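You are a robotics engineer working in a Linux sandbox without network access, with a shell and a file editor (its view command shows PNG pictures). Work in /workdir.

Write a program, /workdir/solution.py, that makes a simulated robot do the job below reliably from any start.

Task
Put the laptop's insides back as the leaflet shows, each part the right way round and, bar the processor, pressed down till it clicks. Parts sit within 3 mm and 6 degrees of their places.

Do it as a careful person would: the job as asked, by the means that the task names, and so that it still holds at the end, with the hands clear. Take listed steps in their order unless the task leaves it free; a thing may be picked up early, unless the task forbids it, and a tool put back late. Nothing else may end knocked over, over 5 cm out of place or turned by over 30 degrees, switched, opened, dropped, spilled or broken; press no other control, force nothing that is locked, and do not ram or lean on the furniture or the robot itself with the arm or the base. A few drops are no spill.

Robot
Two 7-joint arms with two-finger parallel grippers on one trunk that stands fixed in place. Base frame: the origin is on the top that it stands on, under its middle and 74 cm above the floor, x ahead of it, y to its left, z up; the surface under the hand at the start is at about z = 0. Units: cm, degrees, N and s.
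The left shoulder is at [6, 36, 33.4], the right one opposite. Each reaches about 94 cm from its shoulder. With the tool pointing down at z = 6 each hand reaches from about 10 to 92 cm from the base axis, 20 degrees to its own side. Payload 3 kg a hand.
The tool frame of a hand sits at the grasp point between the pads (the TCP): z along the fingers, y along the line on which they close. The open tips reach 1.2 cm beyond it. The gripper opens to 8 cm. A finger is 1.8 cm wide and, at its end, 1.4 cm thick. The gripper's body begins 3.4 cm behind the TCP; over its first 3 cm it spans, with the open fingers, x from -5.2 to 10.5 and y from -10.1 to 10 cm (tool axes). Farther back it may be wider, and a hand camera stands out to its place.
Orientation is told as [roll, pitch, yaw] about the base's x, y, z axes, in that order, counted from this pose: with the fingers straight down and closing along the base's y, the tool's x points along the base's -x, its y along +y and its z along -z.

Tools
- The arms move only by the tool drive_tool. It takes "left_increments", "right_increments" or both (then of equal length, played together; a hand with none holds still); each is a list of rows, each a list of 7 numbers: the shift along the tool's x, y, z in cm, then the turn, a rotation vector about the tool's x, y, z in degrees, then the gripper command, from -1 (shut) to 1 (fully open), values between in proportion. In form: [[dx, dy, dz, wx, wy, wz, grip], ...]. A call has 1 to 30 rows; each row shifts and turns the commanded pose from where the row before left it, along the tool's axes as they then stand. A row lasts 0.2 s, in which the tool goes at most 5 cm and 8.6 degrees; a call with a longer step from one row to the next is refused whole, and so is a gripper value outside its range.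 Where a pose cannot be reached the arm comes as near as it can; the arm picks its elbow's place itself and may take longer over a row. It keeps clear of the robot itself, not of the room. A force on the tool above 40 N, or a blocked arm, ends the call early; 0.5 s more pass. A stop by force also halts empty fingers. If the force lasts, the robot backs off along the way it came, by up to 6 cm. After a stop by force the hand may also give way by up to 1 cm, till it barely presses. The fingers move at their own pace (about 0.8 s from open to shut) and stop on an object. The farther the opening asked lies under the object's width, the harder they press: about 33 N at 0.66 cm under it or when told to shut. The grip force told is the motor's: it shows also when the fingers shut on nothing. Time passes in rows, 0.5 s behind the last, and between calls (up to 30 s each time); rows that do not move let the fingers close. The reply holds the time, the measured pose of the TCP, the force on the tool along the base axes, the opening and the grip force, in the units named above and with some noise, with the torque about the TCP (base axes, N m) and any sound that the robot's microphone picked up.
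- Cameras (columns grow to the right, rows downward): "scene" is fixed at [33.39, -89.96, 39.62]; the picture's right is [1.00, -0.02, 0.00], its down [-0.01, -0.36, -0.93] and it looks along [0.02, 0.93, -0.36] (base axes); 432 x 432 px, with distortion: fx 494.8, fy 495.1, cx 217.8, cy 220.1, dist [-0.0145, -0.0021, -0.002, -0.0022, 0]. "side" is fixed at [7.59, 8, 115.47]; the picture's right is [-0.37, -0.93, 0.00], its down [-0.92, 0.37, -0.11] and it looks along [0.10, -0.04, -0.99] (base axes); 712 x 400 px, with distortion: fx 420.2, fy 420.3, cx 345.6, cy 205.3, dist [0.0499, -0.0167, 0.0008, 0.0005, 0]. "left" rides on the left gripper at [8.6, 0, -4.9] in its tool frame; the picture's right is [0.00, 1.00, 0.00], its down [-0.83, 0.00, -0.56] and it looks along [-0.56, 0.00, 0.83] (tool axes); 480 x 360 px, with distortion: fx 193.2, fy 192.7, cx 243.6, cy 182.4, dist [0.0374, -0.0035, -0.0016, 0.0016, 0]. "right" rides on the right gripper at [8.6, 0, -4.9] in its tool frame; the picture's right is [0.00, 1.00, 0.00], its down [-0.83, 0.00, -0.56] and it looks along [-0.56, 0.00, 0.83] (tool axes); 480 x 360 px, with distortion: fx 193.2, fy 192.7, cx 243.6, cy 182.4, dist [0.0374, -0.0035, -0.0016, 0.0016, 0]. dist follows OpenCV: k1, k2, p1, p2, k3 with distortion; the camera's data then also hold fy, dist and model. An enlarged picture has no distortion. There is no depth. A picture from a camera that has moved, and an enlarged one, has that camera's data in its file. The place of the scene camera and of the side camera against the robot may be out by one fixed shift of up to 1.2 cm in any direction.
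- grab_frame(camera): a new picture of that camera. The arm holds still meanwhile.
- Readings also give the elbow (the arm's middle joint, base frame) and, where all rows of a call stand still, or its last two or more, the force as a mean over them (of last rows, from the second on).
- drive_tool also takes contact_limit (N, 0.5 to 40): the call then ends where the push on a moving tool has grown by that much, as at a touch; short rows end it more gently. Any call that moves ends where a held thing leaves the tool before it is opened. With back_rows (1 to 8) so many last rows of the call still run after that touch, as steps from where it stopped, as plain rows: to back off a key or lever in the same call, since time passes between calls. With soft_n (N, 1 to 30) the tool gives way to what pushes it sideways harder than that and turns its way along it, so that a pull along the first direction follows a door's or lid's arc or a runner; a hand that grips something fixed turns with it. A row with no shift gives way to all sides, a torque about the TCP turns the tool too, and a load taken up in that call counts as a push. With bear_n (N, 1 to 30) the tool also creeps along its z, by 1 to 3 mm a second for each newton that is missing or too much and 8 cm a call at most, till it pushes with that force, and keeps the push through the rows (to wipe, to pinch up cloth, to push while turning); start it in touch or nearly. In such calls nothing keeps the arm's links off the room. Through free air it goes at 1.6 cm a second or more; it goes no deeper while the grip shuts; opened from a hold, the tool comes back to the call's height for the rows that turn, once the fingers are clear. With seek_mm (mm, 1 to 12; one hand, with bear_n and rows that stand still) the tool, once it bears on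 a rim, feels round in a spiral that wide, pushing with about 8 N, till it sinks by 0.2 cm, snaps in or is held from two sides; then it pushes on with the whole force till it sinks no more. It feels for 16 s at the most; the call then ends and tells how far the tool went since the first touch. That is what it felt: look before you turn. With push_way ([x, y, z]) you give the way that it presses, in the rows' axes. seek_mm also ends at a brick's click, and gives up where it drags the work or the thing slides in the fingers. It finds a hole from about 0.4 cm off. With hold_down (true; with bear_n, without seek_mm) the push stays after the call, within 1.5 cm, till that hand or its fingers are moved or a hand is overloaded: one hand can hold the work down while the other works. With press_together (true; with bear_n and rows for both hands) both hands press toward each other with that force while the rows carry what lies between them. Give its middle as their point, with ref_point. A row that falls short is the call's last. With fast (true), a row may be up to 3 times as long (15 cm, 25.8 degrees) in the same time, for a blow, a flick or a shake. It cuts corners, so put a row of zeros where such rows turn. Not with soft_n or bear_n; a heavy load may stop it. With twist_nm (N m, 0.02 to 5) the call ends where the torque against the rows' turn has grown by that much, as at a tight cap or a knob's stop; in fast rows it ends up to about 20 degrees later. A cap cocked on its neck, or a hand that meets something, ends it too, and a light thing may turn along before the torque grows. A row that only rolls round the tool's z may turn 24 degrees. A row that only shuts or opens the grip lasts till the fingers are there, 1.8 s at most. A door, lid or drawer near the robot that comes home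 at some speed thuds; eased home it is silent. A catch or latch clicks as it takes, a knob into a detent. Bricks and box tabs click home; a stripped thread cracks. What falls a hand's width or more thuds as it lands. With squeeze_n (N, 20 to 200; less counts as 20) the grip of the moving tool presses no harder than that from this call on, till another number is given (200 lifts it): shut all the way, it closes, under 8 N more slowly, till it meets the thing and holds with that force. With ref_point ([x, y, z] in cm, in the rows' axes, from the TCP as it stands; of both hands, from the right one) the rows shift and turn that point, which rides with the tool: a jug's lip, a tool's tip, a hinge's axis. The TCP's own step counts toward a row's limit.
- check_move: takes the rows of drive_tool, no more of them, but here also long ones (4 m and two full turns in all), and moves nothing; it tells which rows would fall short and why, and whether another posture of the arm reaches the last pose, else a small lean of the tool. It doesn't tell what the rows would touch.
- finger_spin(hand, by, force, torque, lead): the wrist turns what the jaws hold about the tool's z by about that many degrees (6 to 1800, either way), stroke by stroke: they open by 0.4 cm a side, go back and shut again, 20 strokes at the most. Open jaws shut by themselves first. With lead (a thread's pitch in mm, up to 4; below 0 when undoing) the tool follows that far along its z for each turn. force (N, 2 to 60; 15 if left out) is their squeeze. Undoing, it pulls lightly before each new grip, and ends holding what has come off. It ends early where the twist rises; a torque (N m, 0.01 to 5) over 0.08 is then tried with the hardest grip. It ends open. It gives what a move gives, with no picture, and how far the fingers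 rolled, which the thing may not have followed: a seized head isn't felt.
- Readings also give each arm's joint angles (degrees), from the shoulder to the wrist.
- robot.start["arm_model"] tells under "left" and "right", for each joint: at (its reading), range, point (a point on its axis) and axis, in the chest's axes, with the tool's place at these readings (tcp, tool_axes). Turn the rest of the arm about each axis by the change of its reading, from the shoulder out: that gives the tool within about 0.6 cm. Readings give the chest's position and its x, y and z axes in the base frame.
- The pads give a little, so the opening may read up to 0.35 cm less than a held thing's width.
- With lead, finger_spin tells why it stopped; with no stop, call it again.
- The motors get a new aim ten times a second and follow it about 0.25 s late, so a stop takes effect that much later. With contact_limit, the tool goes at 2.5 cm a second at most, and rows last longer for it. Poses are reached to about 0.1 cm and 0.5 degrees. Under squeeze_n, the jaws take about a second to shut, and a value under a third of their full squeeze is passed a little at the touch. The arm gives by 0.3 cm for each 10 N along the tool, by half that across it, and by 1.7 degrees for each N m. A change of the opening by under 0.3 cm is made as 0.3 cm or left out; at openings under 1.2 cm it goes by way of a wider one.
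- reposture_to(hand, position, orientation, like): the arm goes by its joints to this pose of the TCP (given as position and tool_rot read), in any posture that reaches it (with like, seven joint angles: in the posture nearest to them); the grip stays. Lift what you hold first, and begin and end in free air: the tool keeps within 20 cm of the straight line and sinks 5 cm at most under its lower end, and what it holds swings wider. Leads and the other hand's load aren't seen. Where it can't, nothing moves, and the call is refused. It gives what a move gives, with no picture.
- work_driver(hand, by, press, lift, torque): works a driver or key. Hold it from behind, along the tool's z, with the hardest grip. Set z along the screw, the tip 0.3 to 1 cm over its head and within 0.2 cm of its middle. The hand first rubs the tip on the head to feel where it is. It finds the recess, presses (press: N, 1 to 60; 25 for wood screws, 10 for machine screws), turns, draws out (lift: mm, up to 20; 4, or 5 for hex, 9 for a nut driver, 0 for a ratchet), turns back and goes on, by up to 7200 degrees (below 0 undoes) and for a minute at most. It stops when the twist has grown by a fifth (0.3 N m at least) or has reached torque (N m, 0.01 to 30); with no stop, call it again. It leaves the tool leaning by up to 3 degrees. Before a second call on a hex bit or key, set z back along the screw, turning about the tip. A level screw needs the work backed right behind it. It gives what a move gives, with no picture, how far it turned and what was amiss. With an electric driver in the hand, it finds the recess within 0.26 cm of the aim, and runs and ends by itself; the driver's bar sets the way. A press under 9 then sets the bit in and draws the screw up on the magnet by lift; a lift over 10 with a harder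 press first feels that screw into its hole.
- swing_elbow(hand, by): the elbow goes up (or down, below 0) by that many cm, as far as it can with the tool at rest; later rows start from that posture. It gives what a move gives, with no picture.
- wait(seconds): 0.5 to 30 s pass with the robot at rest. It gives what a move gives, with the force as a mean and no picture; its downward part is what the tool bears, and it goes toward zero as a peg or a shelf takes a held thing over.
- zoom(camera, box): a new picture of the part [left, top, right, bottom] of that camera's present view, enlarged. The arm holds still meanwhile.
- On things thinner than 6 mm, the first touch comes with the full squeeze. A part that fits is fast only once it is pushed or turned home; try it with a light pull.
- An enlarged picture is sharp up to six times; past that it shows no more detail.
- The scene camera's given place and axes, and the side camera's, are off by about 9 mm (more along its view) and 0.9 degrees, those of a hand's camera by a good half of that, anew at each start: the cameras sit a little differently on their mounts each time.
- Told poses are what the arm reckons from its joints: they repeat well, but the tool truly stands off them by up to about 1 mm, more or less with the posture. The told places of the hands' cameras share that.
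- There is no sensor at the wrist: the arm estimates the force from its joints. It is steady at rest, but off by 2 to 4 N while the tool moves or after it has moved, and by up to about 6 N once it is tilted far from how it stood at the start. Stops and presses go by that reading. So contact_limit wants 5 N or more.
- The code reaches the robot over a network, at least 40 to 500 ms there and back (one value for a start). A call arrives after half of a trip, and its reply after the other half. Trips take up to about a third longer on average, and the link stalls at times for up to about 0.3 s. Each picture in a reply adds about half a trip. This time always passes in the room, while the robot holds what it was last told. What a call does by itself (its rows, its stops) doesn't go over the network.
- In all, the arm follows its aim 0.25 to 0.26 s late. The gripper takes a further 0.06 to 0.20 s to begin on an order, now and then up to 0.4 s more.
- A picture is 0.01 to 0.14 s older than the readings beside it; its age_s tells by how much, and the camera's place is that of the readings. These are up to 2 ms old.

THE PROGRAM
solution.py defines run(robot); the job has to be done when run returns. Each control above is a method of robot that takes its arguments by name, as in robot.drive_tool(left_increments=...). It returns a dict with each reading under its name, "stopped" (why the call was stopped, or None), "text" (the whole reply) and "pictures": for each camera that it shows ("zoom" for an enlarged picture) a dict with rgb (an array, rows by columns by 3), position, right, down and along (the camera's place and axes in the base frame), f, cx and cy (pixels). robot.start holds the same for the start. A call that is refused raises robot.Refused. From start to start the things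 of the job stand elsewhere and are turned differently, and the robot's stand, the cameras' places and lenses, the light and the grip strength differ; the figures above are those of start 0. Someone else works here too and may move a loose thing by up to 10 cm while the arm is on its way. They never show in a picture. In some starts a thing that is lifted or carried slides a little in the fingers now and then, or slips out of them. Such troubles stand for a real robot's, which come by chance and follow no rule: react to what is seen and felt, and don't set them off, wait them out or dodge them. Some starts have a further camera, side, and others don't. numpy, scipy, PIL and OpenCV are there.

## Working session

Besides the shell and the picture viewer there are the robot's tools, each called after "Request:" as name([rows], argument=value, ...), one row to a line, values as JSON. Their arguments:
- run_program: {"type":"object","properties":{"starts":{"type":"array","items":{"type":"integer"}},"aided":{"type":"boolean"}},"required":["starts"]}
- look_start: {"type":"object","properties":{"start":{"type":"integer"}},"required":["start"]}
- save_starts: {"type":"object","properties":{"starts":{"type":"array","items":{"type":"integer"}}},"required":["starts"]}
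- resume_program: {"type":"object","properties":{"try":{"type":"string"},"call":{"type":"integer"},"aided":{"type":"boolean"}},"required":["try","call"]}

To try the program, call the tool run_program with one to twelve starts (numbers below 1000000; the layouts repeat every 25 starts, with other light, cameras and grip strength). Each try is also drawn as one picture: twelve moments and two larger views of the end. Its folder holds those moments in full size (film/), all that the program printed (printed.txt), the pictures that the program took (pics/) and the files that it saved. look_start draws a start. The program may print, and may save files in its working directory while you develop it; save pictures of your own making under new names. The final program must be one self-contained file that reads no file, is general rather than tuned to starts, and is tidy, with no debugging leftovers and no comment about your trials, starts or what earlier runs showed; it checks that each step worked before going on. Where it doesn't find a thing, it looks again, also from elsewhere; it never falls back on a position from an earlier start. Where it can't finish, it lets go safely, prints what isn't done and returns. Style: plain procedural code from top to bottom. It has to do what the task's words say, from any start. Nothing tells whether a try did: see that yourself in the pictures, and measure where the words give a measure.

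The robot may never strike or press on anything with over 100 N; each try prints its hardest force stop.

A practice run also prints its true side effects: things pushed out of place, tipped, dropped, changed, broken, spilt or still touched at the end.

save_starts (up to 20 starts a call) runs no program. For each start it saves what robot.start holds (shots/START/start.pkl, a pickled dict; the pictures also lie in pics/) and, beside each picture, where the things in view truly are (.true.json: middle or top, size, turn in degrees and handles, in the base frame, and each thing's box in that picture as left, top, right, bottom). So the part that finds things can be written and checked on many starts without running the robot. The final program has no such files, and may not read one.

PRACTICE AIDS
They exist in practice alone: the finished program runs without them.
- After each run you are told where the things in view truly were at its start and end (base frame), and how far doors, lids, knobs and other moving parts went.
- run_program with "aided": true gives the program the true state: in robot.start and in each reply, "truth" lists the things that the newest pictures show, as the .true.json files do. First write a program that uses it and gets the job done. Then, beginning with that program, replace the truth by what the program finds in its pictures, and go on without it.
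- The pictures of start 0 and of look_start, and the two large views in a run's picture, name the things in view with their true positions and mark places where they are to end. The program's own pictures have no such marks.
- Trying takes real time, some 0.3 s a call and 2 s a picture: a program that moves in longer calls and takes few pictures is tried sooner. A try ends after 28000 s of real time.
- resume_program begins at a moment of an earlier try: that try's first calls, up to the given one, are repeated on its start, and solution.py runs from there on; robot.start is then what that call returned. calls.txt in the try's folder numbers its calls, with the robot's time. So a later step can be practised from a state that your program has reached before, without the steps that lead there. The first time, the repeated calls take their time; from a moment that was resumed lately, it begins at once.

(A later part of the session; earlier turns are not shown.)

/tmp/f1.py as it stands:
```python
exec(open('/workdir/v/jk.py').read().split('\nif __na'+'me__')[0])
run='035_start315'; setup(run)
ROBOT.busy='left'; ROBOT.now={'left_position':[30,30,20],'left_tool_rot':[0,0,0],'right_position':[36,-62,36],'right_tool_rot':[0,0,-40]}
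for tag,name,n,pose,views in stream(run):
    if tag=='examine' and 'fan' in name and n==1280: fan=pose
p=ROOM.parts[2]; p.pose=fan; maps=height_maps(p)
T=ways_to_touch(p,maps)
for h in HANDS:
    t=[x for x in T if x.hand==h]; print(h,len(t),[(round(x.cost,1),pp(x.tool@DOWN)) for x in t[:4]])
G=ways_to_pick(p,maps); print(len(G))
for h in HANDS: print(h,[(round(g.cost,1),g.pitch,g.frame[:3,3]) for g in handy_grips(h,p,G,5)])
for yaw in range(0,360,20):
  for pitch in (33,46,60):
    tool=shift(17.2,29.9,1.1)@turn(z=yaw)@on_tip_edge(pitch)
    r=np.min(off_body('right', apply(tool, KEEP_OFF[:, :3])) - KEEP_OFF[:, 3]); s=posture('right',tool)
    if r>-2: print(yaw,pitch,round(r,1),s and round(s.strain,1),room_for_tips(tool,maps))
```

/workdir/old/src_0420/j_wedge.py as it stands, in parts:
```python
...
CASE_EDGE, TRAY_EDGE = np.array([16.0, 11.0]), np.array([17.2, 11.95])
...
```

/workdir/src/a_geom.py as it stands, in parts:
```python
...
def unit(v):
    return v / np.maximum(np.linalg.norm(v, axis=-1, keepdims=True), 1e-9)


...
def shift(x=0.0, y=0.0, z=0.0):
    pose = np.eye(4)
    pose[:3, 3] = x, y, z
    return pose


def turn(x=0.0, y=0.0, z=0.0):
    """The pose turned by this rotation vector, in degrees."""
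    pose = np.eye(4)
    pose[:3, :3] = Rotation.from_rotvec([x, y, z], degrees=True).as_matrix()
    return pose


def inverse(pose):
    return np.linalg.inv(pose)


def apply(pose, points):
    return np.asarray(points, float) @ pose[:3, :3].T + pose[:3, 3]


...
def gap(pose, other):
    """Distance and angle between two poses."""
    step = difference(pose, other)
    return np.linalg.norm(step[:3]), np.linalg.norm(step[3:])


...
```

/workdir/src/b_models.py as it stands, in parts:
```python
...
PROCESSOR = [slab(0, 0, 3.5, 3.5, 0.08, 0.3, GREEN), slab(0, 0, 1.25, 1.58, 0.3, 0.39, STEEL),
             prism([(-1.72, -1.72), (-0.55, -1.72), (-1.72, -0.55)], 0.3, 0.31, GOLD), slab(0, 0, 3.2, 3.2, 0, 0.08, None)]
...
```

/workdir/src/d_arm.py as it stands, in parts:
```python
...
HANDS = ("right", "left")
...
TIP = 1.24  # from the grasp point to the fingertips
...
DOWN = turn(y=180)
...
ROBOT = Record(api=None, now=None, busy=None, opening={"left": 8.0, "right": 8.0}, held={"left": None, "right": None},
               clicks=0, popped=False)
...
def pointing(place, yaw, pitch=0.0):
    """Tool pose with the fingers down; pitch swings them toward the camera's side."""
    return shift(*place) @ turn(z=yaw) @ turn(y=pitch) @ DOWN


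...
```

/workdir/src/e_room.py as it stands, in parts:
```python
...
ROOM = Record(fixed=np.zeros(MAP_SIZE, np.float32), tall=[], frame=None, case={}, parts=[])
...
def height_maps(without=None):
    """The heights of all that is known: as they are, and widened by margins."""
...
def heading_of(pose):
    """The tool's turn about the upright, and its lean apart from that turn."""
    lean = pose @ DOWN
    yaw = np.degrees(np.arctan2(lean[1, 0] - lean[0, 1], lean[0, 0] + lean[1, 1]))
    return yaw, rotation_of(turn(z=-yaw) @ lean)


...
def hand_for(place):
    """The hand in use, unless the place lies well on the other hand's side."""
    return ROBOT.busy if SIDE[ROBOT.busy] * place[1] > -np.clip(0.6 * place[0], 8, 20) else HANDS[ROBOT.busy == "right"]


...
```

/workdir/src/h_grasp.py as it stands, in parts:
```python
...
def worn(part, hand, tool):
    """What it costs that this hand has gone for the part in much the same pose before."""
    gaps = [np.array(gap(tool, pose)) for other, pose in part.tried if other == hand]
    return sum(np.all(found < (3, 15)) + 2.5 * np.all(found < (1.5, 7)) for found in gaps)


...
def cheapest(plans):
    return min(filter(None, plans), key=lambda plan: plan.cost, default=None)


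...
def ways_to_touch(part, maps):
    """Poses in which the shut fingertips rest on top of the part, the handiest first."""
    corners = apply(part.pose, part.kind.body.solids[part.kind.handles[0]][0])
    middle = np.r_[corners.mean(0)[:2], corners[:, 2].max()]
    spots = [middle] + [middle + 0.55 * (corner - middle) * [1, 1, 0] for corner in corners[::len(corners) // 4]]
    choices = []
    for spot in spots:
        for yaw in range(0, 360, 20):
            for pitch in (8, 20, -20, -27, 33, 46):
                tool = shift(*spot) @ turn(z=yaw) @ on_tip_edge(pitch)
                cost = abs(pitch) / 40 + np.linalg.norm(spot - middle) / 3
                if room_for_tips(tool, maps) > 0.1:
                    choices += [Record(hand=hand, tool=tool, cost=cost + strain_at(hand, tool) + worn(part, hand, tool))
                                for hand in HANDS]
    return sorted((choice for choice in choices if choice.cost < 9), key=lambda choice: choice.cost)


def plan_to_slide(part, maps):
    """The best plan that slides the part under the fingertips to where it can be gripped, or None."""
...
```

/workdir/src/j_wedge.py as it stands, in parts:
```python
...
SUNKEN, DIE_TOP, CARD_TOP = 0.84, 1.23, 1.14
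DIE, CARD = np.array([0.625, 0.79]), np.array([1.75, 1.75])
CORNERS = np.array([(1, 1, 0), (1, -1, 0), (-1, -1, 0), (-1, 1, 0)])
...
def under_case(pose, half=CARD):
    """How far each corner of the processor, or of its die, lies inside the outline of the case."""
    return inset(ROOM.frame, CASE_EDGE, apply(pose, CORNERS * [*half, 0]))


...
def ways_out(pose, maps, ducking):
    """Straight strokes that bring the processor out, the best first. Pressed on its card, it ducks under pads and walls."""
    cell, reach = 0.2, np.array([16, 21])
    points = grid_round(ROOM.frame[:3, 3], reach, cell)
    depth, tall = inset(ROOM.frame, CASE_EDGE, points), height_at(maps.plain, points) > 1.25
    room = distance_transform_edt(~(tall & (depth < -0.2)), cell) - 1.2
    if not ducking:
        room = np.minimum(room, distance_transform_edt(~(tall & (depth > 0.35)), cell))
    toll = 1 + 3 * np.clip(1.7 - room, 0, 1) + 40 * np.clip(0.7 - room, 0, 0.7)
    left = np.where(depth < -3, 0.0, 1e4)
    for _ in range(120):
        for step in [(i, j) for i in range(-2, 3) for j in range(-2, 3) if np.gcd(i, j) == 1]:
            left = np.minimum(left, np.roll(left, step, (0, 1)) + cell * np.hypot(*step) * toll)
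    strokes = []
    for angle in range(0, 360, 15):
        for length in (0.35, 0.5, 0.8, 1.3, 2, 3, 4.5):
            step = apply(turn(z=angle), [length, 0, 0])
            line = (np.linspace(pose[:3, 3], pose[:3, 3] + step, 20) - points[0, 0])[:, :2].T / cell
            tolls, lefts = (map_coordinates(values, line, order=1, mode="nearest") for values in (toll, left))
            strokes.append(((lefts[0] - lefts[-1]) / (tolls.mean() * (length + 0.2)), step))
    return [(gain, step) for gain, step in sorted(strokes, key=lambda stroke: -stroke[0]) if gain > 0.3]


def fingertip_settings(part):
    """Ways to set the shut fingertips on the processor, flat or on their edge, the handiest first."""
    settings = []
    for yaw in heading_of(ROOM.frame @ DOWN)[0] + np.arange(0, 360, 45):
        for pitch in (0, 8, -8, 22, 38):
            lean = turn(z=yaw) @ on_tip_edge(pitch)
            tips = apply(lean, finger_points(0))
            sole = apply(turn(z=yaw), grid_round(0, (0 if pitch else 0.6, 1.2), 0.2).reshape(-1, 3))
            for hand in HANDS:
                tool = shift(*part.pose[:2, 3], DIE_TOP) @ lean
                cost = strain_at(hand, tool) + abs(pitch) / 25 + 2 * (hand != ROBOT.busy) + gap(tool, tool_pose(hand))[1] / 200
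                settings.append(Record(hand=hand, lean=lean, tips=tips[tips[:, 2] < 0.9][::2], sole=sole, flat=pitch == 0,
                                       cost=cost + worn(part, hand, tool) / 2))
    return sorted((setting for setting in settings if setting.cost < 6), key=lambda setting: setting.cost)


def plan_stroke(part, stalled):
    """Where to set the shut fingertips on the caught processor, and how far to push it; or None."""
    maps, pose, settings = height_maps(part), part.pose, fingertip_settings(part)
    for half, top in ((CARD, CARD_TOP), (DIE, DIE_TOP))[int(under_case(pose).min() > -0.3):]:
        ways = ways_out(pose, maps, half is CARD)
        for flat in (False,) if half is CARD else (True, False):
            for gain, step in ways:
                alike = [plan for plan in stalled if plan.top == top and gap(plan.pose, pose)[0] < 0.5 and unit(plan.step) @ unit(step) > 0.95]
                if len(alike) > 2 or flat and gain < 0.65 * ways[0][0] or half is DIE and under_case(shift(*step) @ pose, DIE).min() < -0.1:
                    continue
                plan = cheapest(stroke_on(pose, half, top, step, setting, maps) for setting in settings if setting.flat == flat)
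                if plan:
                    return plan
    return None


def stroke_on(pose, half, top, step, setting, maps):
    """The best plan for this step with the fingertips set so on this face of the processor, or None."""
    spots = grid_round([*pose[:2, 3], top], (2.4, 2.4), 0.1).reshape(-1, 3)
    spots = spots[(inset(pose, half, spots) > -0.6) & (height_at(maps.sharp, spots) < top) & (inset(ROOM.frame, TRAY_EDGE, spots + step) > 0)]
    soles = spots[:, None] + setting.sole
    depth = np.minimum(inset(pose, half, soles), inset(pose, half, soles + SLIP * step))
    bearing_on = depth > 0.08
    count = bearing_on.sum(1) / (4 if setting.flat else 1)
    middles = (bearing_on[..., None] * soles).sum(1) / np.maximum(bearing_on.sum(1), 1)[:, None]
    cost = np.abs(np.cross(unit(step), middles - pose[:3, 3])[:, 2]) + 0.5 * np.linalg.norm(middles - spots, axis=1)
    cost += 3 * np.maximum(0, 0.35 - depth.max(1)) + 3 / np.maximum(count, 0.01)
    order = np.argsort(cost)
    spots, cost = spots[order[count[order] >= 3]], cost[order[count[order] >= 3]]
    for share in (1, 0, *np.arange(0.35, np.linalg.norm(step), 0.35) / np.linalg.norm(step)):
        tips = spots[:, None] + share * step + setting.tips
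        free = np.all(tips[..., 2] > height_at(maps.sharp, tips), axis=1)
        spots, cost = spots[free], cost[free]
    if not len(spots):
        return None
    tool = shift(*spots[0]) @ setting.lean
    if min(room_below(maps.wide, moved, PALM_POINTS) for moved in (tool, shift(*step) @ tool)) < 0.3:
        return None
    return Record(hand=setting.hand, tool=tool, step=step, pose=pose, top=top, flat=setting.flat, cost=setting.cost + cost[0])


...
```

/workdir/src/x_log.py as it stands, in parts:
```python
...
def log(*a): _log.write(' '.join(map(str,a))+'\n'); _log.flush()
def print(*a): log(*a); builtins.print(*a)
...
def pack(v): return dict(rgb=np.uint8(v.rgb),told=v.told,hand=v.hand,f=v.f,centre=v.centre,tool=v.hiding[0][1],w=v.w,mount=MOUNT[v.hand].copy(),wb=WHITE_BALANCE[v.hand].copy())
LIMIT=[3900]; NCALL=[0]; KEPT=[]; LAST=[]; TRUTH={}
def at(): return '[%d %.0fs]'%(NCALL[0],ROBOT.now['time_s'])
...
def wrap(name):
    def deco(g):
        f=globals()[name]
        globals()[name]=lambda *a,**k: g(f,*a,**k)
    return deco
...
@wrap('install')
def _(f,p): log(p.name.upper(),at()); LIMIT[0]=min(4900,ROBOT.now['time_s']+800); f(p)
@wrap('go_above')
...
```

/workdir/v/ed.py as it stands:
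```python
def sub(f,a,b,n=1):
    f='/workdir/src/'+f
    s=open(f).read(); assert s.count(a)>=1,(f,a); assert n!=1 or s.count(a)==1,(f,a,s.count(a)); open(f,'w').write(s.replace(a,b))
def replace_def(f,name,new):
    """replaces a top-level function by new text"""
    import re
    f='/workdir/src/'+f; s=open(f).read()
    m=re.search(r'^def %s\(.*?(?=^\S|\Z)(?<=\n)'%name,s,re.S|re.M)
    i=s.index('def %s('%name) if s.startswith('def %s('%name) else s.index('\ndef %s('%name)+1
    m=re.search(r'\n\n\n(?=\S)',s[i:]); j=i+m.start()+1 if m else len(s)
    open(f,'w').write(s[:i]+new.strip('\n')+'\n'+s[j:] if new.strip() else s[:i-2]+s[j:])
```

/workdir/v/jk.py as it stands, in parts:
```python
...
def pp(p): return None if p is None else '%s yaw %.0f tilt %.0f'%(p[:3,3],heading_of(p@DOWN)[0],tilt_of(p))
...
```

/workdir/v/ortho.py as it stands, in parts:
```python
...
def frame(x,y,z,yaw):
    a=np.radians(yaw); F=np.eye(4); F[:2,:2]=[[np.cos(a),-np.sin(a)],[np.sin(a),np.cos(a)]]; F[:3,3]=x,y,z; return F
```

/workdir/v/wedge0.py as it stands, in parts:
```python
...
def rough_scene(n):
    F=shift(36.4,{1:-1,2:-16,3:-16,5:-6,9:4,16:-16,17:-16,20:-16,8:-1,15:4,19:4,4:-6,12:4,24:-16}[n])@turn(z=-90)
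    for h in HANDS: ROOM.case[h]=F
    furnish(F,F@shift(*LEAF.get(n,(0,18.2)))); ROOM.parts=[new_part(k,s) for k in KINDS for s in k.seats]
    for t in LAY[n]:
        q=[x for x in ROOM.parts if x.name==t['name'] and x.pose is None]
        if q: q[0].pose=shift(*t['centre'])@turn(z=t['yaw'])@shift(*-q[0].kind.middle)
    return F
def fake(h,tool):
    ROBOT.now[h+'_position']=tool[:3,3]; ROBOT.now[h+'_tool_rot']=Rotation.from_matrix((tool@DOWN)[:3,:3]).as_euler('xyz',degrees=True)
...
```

```bash
cd /workdir && python3 - <<'E'
import sys
sys.path.insert(0,'v')
from ed import *
sub('j_wedge.py','''def fingertip_settings(part):''','''def ways_round(pose):
    """Strokes along the wall, with their levers, that turn the processor if its die stands square to the wall and cannot duck."""
    place, skew = apply(inverse(ROOM.frame), pose[:3, 3]), (heading_of(inverse(ROOM.frame) @ pose @ DOWN)[0] + 45) % 90 - 45
    if abs(skew) > 14 or under_case(pose, DIE).min() < 0.05:
        return []
    axis, sense = np.argmin(CASE_EDGE - np.abs(place[:2])), np.copysign(1, skew)
    outward = ROOM.frame[:3, axis] * np.sign(place[axis])
    return [(apply(turn(z=75 * side), length * outward), 2 * side) for side in (sense, -sense) for length in (1.8, 1.2, 0.7)]


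def fingertip_settings(part):''')
replace_def('j_wedge.py','plan_stroke','''def strokes_to_try(pose, maps):
    """Yields, the best first: the face to press on, its height, whether with flat fingertips, the step and the lever."""
    if under_case(pose).min() < -0.3:
        corner = apply(pose, CORNERS[under_case(pose).argmin()] * [*CARD, 0]) - pose[:3, 3]
        pulls = [(step, 0.6 * np.cross(corner, unit(step))[2]) for _, step in ways_out(pose, maps, True)]
        yield from ((CARD, CARD_TOP, False, step, lever) for step, lever in ways_round(pose) + pulls)
    ways = ways_out(pose, maps, False)
    for flat in (True, False):
        for gain, step in ways:
            if gain > 0.65 * flat * ways[0][0] and under_case(shift(*step) @ pose, DIE).min() > -0.1:
                yield DIE, DIE_TOP, flat, step, 0


def plan_stroke(part, stalled):
    """Where to set the shut fingertips on the caught processor, and how far to push it; or None."""
    maps, pose, settings = height_maps(part), part.pose, fingertip_settings(part)
    for half, top, flat, step, lever in strokes_to_try(pose, maps):
        alike = [plan for plan in stalled if plan.top == top and gap(plan.pose, pose)[0] < 0.5 and unit(plan.step) @ unit(step) > 0.95]
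        plan = len(alike) < 3 and cheapest(stroke_on(pose, half, top, step, lever, way, maps) for way in settings if way.flat == flat)
        if plan:
            return plan
    return None
''')
sub('j_wedge.py','''def stroke_on(pose, half, top, step, setting, maps):
    """The best plan for this step with the fingertips set so on this face of the processor, or None."""''','''def stroke_on(pose, half, top, step, lever, setting, maps):
    """The best plan for this step, that far off the middle, with the fingertips set so on this face of the processor; or None."""''')
sub('j_wedge.py','''    cost = np.abs(np.cross(unit(step), middles - pose[:3, 3])[:, 2]) + 0.5 * np.linalg.norm(middles - spots, axis=1)
    cost += 3 * np.maximum(0, 0.35 - depth.max(1)) + 3 / np.maximum(count, 0.01)
''','''    cost = np.abs(np.cross(middles - pose[:3, 3], unit(step))[:, 2] - lever) + 0.5 * np.linalg.norm(middles - spots, axis=1)
    cost += 3 * np.maximum(0, 0.35 - depth.max(1)) + 3 / np.maximum(count, 0.01) + abs(lever) * count / 10
''')
sub('h_grasp.py','''    spots = [middle] + [middle + 0.55 * (corner - middle) * [1, 1, 0] for corner in corners[::len(corners) // 4]]
''','''    reaches = (corners[::len(corners) // 4] - middle) * [1, 1, 0]
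    spots = [middle] + [middle + max(0.55, 1 - 0.8 / np.linalg.norm(reach)) * reach for reach in reaches]
''')
sub('h_grasp.py','for pitch in (8, 20, -20, -27, 33, 46):','for pitch in (8, 20, -20, -27, 33, 46, 55):')
sub('h_grasp.py','''    gaps = [np.array(gap(tool, pose)) for other, pose in part.tried if other == hand]
    return sum(np.all(found < (3, 15)) + 2.5 * np.all(found < (1.5, 7)) for found in gaps)''','''    gaps = [np.array(gap(tool, pose)) for other, pose in part.tried if other == hand]
    more_often = max(0, 2 * len(gaps) - len(part.tried))
    return 0.3 * more_often + sum(np.all(found < (3, 15)) + 2.5 * np.all(found < (1.5, 7)) for found in gaps)''')
sub('h_grasp.py','if choice.cost < 9)','if np.isfinite(choice.cost))')
E
cat v/wedge0.py; cat >> /tmp/f1.py <<'E'
t=time.time(); pl=plan_to_slide(p,maps); print(pl and (pl.hand,pp(pl.tool@DOWN),pl.step[:3,3],pl.cost),time.time()-t)
E
export OMP_NUM_THREADS=1 OPENBLAS_NUM_THREADS=1; python3 /tmp/f1.py | grep -v "^[0-9]* [0-9]* "
```

```text
exec(open('/workdir/v/plan0.py').read().split("if __name__")[0])
LAY=pickle.load(open('/workdir/v/layouts.pkl','rb'))
def rough_scene(n):
    F=shift(36.4,{1:-1,2:-16,3:-16,5:-6,9:4,16:-16,17:-16,20:-16,8:-1,15:4,19:4,4:-6,12:4,24:-16}[n])@turn(z=-90)
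    for h in HANDS: ROOM.case[h]=F
    furnish(F,F@shift(*LEAF.get(n,(0,18.2)))); ROOM.parts=[new_part(k,s) for k in KINDS for s in k.seats]
    for t in LAY[n]:
        q=[x for x in ROOM.parts if x.name==t['name'] and x.pose is None]
        if q: q[0].pose=shift(*t['centre'])@turn(z=t['yaw'])@shift(*-q[0].kind.middle)
    return F
def fake(h,tool):
    ROBOT.now[h+'_position']=tool[:3,3]; ROBOT.now[h+'_tool_rot']=Rotation.from_matrix((tool@DOWN)[:3,:3]).as_euler('xyz',degrees=True)
if __name__=='__main__':
  for n in map(int,sys.argv[1:]):
    F=rough_scene(n); p=ROOM.parts[1]; p.pose[2,3]=SUNKEN; ROBOT.now={}
    for h in HANDS: fake(h,pointing((36,0,20),0))
    ROBOT.busy=hand_for(p.pose[:3,3])
    print('L',n,F[:2,3],apply(inverse(F),p.pose[:3,3]),[o.name for o in neighbours(p)]); tot=0
    for i in range(25):
        if not is_caught(p): print('   FREE total %.1f'%tot); break
        t=time.time(); pl=plan_stroke(p,[])
        if pl is None: print('   NO PLAN %.1fs'%(time.time()-t),under_case(p.pose),under_case(p.pose,DIE)); break
        loc=apply(inverse(F),pl.tool[:3,3]+TIP*pl.tool[:3,2]); y,lean=heading_of(pl.tool)
        print('   ',apply(inverse(F),p.pose[:3,3])[:2],'step',(pl.step@F[:3,:3])[:2],'tip',loc,pl.hand,'yaw %.0f pitch %.0f cost %.1f  %.1fs'%(y,lean[1],pl.cost,time.time()-t))
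        ROBOT.busy=pl.hand; fake(pl.hand,pl.tool); p.pose=shift(*pl.step*(1-SLIP))@p.pose; tot+=np.linalg.norm(pl.step)
right 10 [(np.float64(4.3), '[17.48 29.53  2.55] yaw 160 tilt 27'), (np.float64(4.4), '[17.5  29.56  2.55] yaw 140 tilt 27'), (np.float64(4.4), '[18.13 29.3   2.43] yaw -20 tilt 55'), (np.float64(4.5), '[18.16 29.5   2.43] yaw 0 tilt 55')]
left 25 [(np.float64(3.0), '[18.13 29.3   2.43] yaw -20 tilt 55'), (np.float64(3.0), '[18.02 29.12  2.43] yaw -40 tilt 55'), (np.float64(3.2), '[18.16 29.5   2.43] yaw 0 tilt 55'), (np.float64(3.2), '[17.87 28.99  2.43] yaw -60 tilt 55')]
3
right []
left []
('left', '[18.13 29.3   2.43] yaw -20 tilt 55', array([5., 0., 0.]), np.float64(6.619579248747087)) 9.37303900718689
```

```bash
cd /workdir && cat > /tmp/w1.py <<'E'
exec(open('/workdir/v/wedge0.py').read().split("\nif __na"+"me__")[0])
for n,x,y,yaws in ((1,-0.36,10.16,(0,3,10,16)),(20,0.12,9.95,(90,87,80,72)),(3,-4.14,10.08,(6,)),(2,15.1,6,(0,30)),(17,9.2,-10.2,(0,30))):
  F=rough_scene(n); p=ROOM.parts[1]; ROBOT.now={}
  for yaw in yaws:
    p.pose=shift(*apply(F,[x,y,SUNKEN]))@turn(z=yaw)
    for h in HANDS: fake(h,pointing((36,0,20),0))
    ROBOT.busy=hand_for(p.pose[:3,3]); t=time.time(); pl=plan_stroke(p,[])
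    if not pl: print(n,yaw,'NONE'); continue
    loc=apply(inverse(F),pl.tool[:3,3]+TIP*pl.tool[:3,2]); yy,lean=heading_of(pl.tool)
    edge=apply(inverse(F),apply(pl.tool,[-0.75*np.sign(lean[1]),0,TIP]))
    print(n,yaw,'step',(pl.step@F[:3,:3])[:2],'edge',edge-[x,y,0],pl.hand,'yaw %.0f pitch %.0f cost %.1f  %.1fs'%(yy,lean[1],pl.cost,time.time()-t))
E
export OMP_NUM_THREADS=1 OPENBLAS_NUM_THREADS=1; python3 /tmp/w1.py;  python3 v/wedge0.py 2 17 5 | cut -c1-140
```

```text
1 0 step [-1.74  0.47] edge [2.2  1.3  1.14] right yaw 0 pitch -8 cost 2.8  0.4s
1 3 step [-1.74  0.47] edge [2.2  1.3  1.14] right yaw 0 pitch -8 cost 2.8  0.4s
1 10 step [-1.74  0.47] edge [2.   1.3  1.14] right yaw 0 pitch -8 cost 2.8  0.4s
1 16 step [-0.13  0.48] edge [1.3  1.3  1.14] right yaw 0 pitch -8 cost 1.8  1.8s
20 90 step [1.74 0.47] edge [-2.2   1.5   1.14] right yaw 0 pitch -8 cost 3.2  0.4s
20 87 step [1.74 0.47] edge [-2.1   1.5   1.14] right yaw 0 pitch -8 cost 3.0  0.4s
20 80 step [1.74 0.47] edge [-2.    1.5   1.14] right yaw 0 pitch -8 cost 2.8  0.4s
20 72 step [-0.13  0.48] edge [-0.4   1.5   1.14] right yaw 0 pitch -8 cost 1.3  1.5s
3 6 step [-1.74  0.47] edge [2.1  1.4  1.14] right yaw 0 pitch -8 cost 2.7  0.4s
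2 0 step [0.47 1.74] edge [ 1.3  -2.2   1.14] right yaw 90 pitch 8 cost 3.4  0.4s
2 30 step [0.77 0.21] edge [ 1.3  -0.2   1.14] right yaw 90 pitch 8 cost 2.2  0.6s
17 0 step [ 1.74 -0.47] edge [-2.2  -1.2   1.14] left yaw 0 pitch 8 cost 6.4  0.3s
17 30 step [-0.  -0.5] edge [-0.9  -1.2   1.14] left yaw 0 pitch 8 cost 4.8  0.9s
L 2 [ 36.4 -16. ] [15.4   6.    0.84] ['flat battery', 'speaker']
    [15.4  6. ] step [0.77 0.21] tip [17.14  4.3   1.24] right yaw 90 pitch 8 cost 2.6  0.6s
    [16.02  6.17] step [0.77 0.21] tip [17.16  4.37  1.24] right yaw 90 pitch 8 cost 2.2  0.6s
    [16.64  6.33] step [0.69 0.4 ] tip [17.18  4.03  1.24] right yaw 90 pitch 8 cost 2.6  0.6s
    [17.19  6.65] step [0.77 0.21] tip [17.13  4.35  1.24] right yaw 90 pitch 8 cost 2.2  0.5s
    [17.81  6.82] step [0.77 0.21] tip [17.15  4.82  1.24] right yaw 90 pitch 8 cost 2.6  0.3s
   FREE total 4.0
L 17 [ 36.4 -16. ] [  9.2  -11.7    0.84] []
    [  9.2 -11.7] step [-0.  -0.5] tip [  8.7  -12.14   1.24] left yaw 0 pitch 8 cost 4.8  0.7s
    [  9.2 -12.1] step [-0.  -0.5] tip [  8.7  -12.14   1.24] left yaw 0 pitch 8 cost 2.8  0.7s
    [  9.2 -12.5] step [-0.  -0.5] tip [  8.6  -12.14   1.24] left yaw 0 pitch 8 cost 2.8  0.6s
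    [  9.2 -12.9] step [-0.  -0.5] tip [  8.1  -12.14   1.24] left yaw 0 pitch 8 cost 3.3  0.5s
    [  9.2 -13.3] step [-0.  -0.5] tip [  9.9  -12.14   1.24] left yaw 0 pitch 8 cost 4.1  0.3s
   FREE total 2.5
L 5 [36.4 -6. ] [13.4  -2.    0.84] []
    [13.4 -2. ] step [-0.25 -0.43] tip [14.1  -2.5   1.23] left yaw 0 pitch -0 cost 2.1  1.6s
    [13.2  -2.35] step [-0.5  0. ] tip [14.   -2.55  1.23] left yaw 0 pitch -0 cost 1.8  2.6s
    [12.8  -2.35] step [-0.5  0. ] tip [14.   -2.55  1.23] left yaw 0 pitch -0 cost 2.0  2.1s
    [12.4  -2.35] step [-0.48  0.13] tip [11.   -2.35  1.23] left yaw 0 pitch -0 cost 2.4  2.1s
    [12.01 -2.24] step [-1.26  0.34] tip [11.01 -2.34  1.23] left yaw 0 pitch -0 cost 2.0  0.5s
    [11.01 -1.97] step [-0.4   0.69] tip [10.81 -2.27  1.23] left yaw 0 pitch -0 cost 1.3  0.5s
    [10.69 -1.42] step [0. 3.] tip [10.69 -1.72  1.23] left yaw -90 pitch -0 cost 2.0  0.5s
    [10.69  0.98] step [-0.21  0.77] tip [10.69  0.88  1.23] left yaw -90 pitch -0 cost 1.1  0.6s
    [10.52  1.6 ] step [-2.6  1.5] tip [10.92  1.4   1.23] left yaw -45 pitch -0 cost 1.6  0.5s
    [8.44 2.8 ] step [-1.41  1.41] tip [8.64 2.7  1.23] left yaw -45 pitch -0 cost 1.1  0.6s
    [7.31 3.93] step [-0.78  2.9 ] tip [7.51 3.63 1.23] left yaw -45 pitch -0 cost 1.2  0.9s
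    [6.69 6.25] step [0. 3.] tip [6.69 5.95 1.23] left yaw -45 pitch -0 cost 1.2  0.6s
    [6.69 8.65] step [0.  1.3] tip [6.69 8.45 1.23] left yaw 0 pitch -0 cost 1.1  0.6s
    [6.69 9.69] step [1.74 0.47] tip [ 5.49 12.13  1.24] left yaw 0 pitch -8 cost 3.2  0.4s
    [ 8.08 10.06] step [1.74 0.47] tip [ 6.08 12.2   1.24] left yaw 0 pitch -8 cost 3.2  0.4s
    [ 9.47 10.43] step [0.  0.5] tip [ 7.97 12.18  1.24] left yaw 0 pitch -8 cost 2.4  1.4s
    [ 9.47 10.83] step [0.  0.5] tip [ 7.97 12.18  1.24] left yaw 0 pitch -8 cost 2.4  1.4s
    [ 9.47 11.23] step [0.  0.5] tip [ 8.07 12.18  1.24] left yaw 0 pitch -8 cost 2.4  1.1s
    [ 9.47 11.63] step [0.  0.5] tip [ 8.17 12.18  1.24] left yaw 0 pitch -8 cost 2.3  1.2s
    [ 9.47 12.03] step [0.  0.5] tip [ 8.17 12.18  1.24] left yaw 0 pitch -8 cost 2.3  0.9s
    [ 9.47 12.43] step [0.  0.5] tip [ 8.17 12.18  1.24] left yaw 0 pitch -8 cost 2.3  0.9s
    [ 9.47 12.83] step [0.  0.5] tip [ 8.17 12.18  1.24] left yaw 0 pitch -8 cost 2.3  0.7s
   FREE total 27.3
```

```bash
cd /workdir && export OMP_NUM_THREADS=1 OPENBLAS_NUM_THREADS=1; for r in 305 301; do echo "=== $r"; grep -E "^  stroke|sunken" runs/035_start$r/log.txt | cut -c1-120 | sed 's/stroke \[[0-9]* /st [/; s/sunken \[[0-9]* /    -> [/' | paste - - | cut -c1-170 | head -17; done; grep -A2 "stroke \[[0-9]* 493s" runs/035_start320/log.txt | cut -c1-600;  grep -A3 "stroke \[[0-9]* 1353s" runs/035_start320/log.txt | cut -c1-600
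```

```text
=== 305
      -> [149s] 24 [13.39 -1.97] yaw 168	      -> [184s] 3 [13.34 -2.07] yaw 171
  st [184s] left step [-0.18 -0.3 ] tip [14.04 -2.57  1.23] yaw 0 pitch -0 cost 2.4	      -> [300s] 3 [13.27 -2.23] yaw 171
  st [300s] left step [-0.25 -0.25] tip [14.06 -2.63  1.23] yaw 0 pitch -0 cost 2.3	      -> [385s] 3 [13.19 -2.36] yaw 168
  st [385s] left step [-0.25 -0.25] tip [14.09 -2.56  1.23] yaw 0 pitch -0 cost 2.2	      -> [486s] 3 [13.06 -2.48] yaw 171
  st [486s] left step [-2.89  0.79] tip [12.76 -3.17  1.69] yaw 0 pitch 38 cost 3.9	      -> [800s] 3 [12.41 -2.39] yaw 171
  st [800s] left step [-0.48  0.13] tip [11.21 -1.58  1.23] yaw -45 pitch -0 cost 2.7	      -> [886s] 3 [12.39 -2.37] yaw 171
  st [886s] left step [-0.77  0.21] tip [11.3  -1.56  1.23] yaw -45 pitch -0 cost 4.4	      -> [1026s] 3 [12.31 -2.36] yaw 168
  st [1026s] right step [-0.48  0.13] tip [11.12 -1.55  1.23] yaw -45 pitch -0 cost 4.6	      -> [1103s] 3 [12.28 -2.3 ] yaw 171
  st [1103s] right step [-0.91  0.92] tip [10.98 -2.29  1.23] yaw 0 pitch -0 cost 2.8	      -> [1173s] 3 [12.31 -2.33] yaw 171
  st [1173s] right step [-1.41  1.42] tip [11.99 -2.85  1.69] yaw -45 pitch 38 cost 2.4	      -> [1362s] 3 [11.87 -1.94] yaw 171
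  st [1362s] right step [-1.25  0.34] tip [10.97 -2.23  1.23] yaw -180 pitch -0 cost 2.8	      -> [1415s] 3 [11.73 -1.91] yaw 171
  st [1415s] right step [-3.    0.01] tip [10.93 -2.3   1.23] yaw -180 pitch -0 cost 3.2	      -> [1729s] 3 [10.74 -1.9 ] yaw 168
  st [1729s] right step [-2.    0.01] tip [10.94 -1.8   1.23] yaw 90 pitch -0 cost 1.6	      -> [1968s] 3 [ 9.11 -1.9 ] yaw 171
  st [1968s] right step [-1.93  0.53] tip [ 9.11 -2.1   1.23] yaw 90 pitch -0 cost 1.4	      -> [2170s] 3 [ 7.88 -1.58] yaw 168
  st [2170s] right step [-1.41  1.42] tip [ 7.88 -1.78  1.23] yaw 45 pitch -0 cost 1.0	      -> [2371s] 3 [ 6.86 -0.6 ] yaw 168
  st [2371s] right step [-0.76  2.9 ] tip [ 6.76 -0.9   1.23] yaw 45 pitch -0 cost 1.1	      -> [2666s] 3 [6.16 1.86] yaw 168
  st [2666s] right step [0.01 3.  ] tip [6.15 1.56 1.23] yaw 45 pitch -0 cost 0.9	      -> [2976s] 3 [6.17 4.38] yaw 168
=== 301
      -> [138s] 24 [1.5 1.5] yaw 0	      -> [172s] 3 [1.55 1.5 ] yaw 0
  st [172s] left step [-1.41  1.42] tip [1.75 1.7  1.23] yaw 0 pitch -0 cost 0.9	      -> [335s] 3 [0.94 2.16] yaw 0
  st [335s] left step [-1.41  1.42] tip [0.94 2.26 1.23] yaw -45 pitch -0 cost 0.6	      -> [495s] 3 [0.33 2.87] yaw 0
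  st [495s] left step [-0.92  0.92] tip [0.43 2.77 1.23] yaw -45 pitch -0 cost 0.4	      -> [639s] 3 [-0.15  3.3 ] yaw 0
  st [639s] left step [-0.77  2.9 ] tip [-0.05  3.    1.23] yaw -90 pitch -0 cost 0.9	      -> [895s] 3 [-0.52  4.72] yaw 177
  st [895s] left step [0. 3.] tip [-0.52  4.42  1.23] yaw -90 pitch -0 cost 0.9	      -> [1170s] 3 [-0.46  5.97] yaw 177
  st [1170s] left step [0. 3.] tip [-0.46  5.67  1.23] yaw -90 pitch -0 cost 0.9	      -> [1269s] 3 [-0.46  6.73] yaw 177
  st [1269s] left step [0. 3.] tip [-0.46  6.43  1.23] yaw 0 pitch -0 cost 0.9	      -> [1486s] 3 [-0.41  8.66] yaw 177
  st [1486s] left step [0.  1.3] tip [-0.41  8.36  1.23] yaw 0 pitch -0 cost 0.8	      -> [1580s] 3 [-0.41  9.31] yaw 0
  st [1580s] left step [0.  0.8] tip [-0.31  8.81  1.23] yaw 0 pitch -0 cost 0.8	      -> [1645s] 3 [-0.36  9.77] yaw 177
  st [1645s] left step [0.  0.5] tip [-1.36 12.11  1.24] yaw 0 pitch -8 cost 2.8	      -> [1684s] 3 [-0.36  9.98] yaw 177
  st [1684s] left step [0.  0.5] tip [-0.36 12.12  1.24] yaw 0 pitch -8 cost 0.9	      -> [1737s] 3 [-0.36 10.14] yaw 177
  st [1737s] left step [0.  0.5] tip [-0.36 12.19  1.24] yaw 0 pitch -8 cost 0.8	      -> [1809s] 3 [-0.36 10.16] yaw 0
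  st [1809s] left step [0.  0.5] tip [-0.36 12.1   1.24] yaw -180 pitch 8 cost 1.3	      -> [1884s] 3 [-0.31 10.17] yaw 0
  st [1884s] left step [0.  0.5] tip [-0.31 12.11  1.24] yaw 0 pitch -8 cost 2.5	      -> [1943s] 3 [-0.26 10.18] yaw 0
  st [1943s] right step [-0.25  0.43] tip [-1.06 12.12  1.24] yaw 0 pitch -8 cost 3.0	      -> [2012s] 3 [-0.52 10.23] yaw 0
  st [2012s] right step [0.25 0.43] tip [ 0.28 12.18  1.24] yaw 0 pitch -8 cost 0.9	      -> [2083s] 3 [-0.37 10.26] yaw 0
  stroke [299 493s] left step [-1.17  4.35] tip [ 0.06 -1.29  1.23] yaw -45 pitch -0 cost 1.8
   touch [299 493s] left [ 35.11 -16.05   2.47] yaw -45 tilt 0
   touched [303 499s] [-0.08  0.   -0.01] [-1.0, 0.2, 1.5]
  stroke [667 1353s] left step [-0.01  4.5 ] tip [-0.74  4.09  1.23] yaw -45 pitch -0 cost 1.7
   touch [667 1353s] left [ 40.49 -15.26   2.47] yaw -45 tilt 0
   touched [671 1359s] [-0.02 -0.02  0.  ] [-0.2, -0.7, 1.8]
     [-0.71  4.08  2.45][-3 -3 10] [-0.69  5.34  2.42][ -3 -19  27] [-0.73  6.51  2.43][  0 -17  25] [-0.73  7.34  2.43][  0 -20  26] [-0.7   7.62  2.43][  0 -20  26] [-0.7   7.85  2.42][  0 -21  26] [-0.7   8.08  2.42][  0 -22  26] [-0.7   8.32  2.43][ -2 -23  27] [-0.71  8.52  2.43][ -2 -21  26]
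```

```bash
cd /workdir && python3 - <<'E'
import sys
sys.path.insert(0,'v')
from ed import *
sub('j_wedge.py','for length in (0.35, 0.5, 0.8, 1.3, 2, 3, 4.5):','for length in (0.35, 0.5, 0.8, 1.3, 2, 3):')
sub('x_log.py','LIMIT=[3900]','LIMIT=[2300]')
sub('x_log.py',"min(4900,ROBOT.now['time_s']+800)","min(3200,ROBOT.now['time_s']+1000)")
E
cat > src/x_skip.py <<'E'
@wrap('is_found_caught')
def _(f,p,v):
    r=f(p,v)
    if r and not SKIP[0]:
        SKIP[0]=True; q=apply(inverse(ROOM.frame),p.pose[:3,3])
        if under_case(p.pose).min()>0 and np.hypot(q[0]+5.5,q[1]-5.1)>1:
            log('SKIPPING PROCESSOR'); p.seated=True; p.pose=shift(z=-20)@p.pose; return False
    return r
SKIP=[False]
E
v/build log skip && rm -rf old/src_1000 && cp -r src old/src_1000
```

```text
(no output)
```

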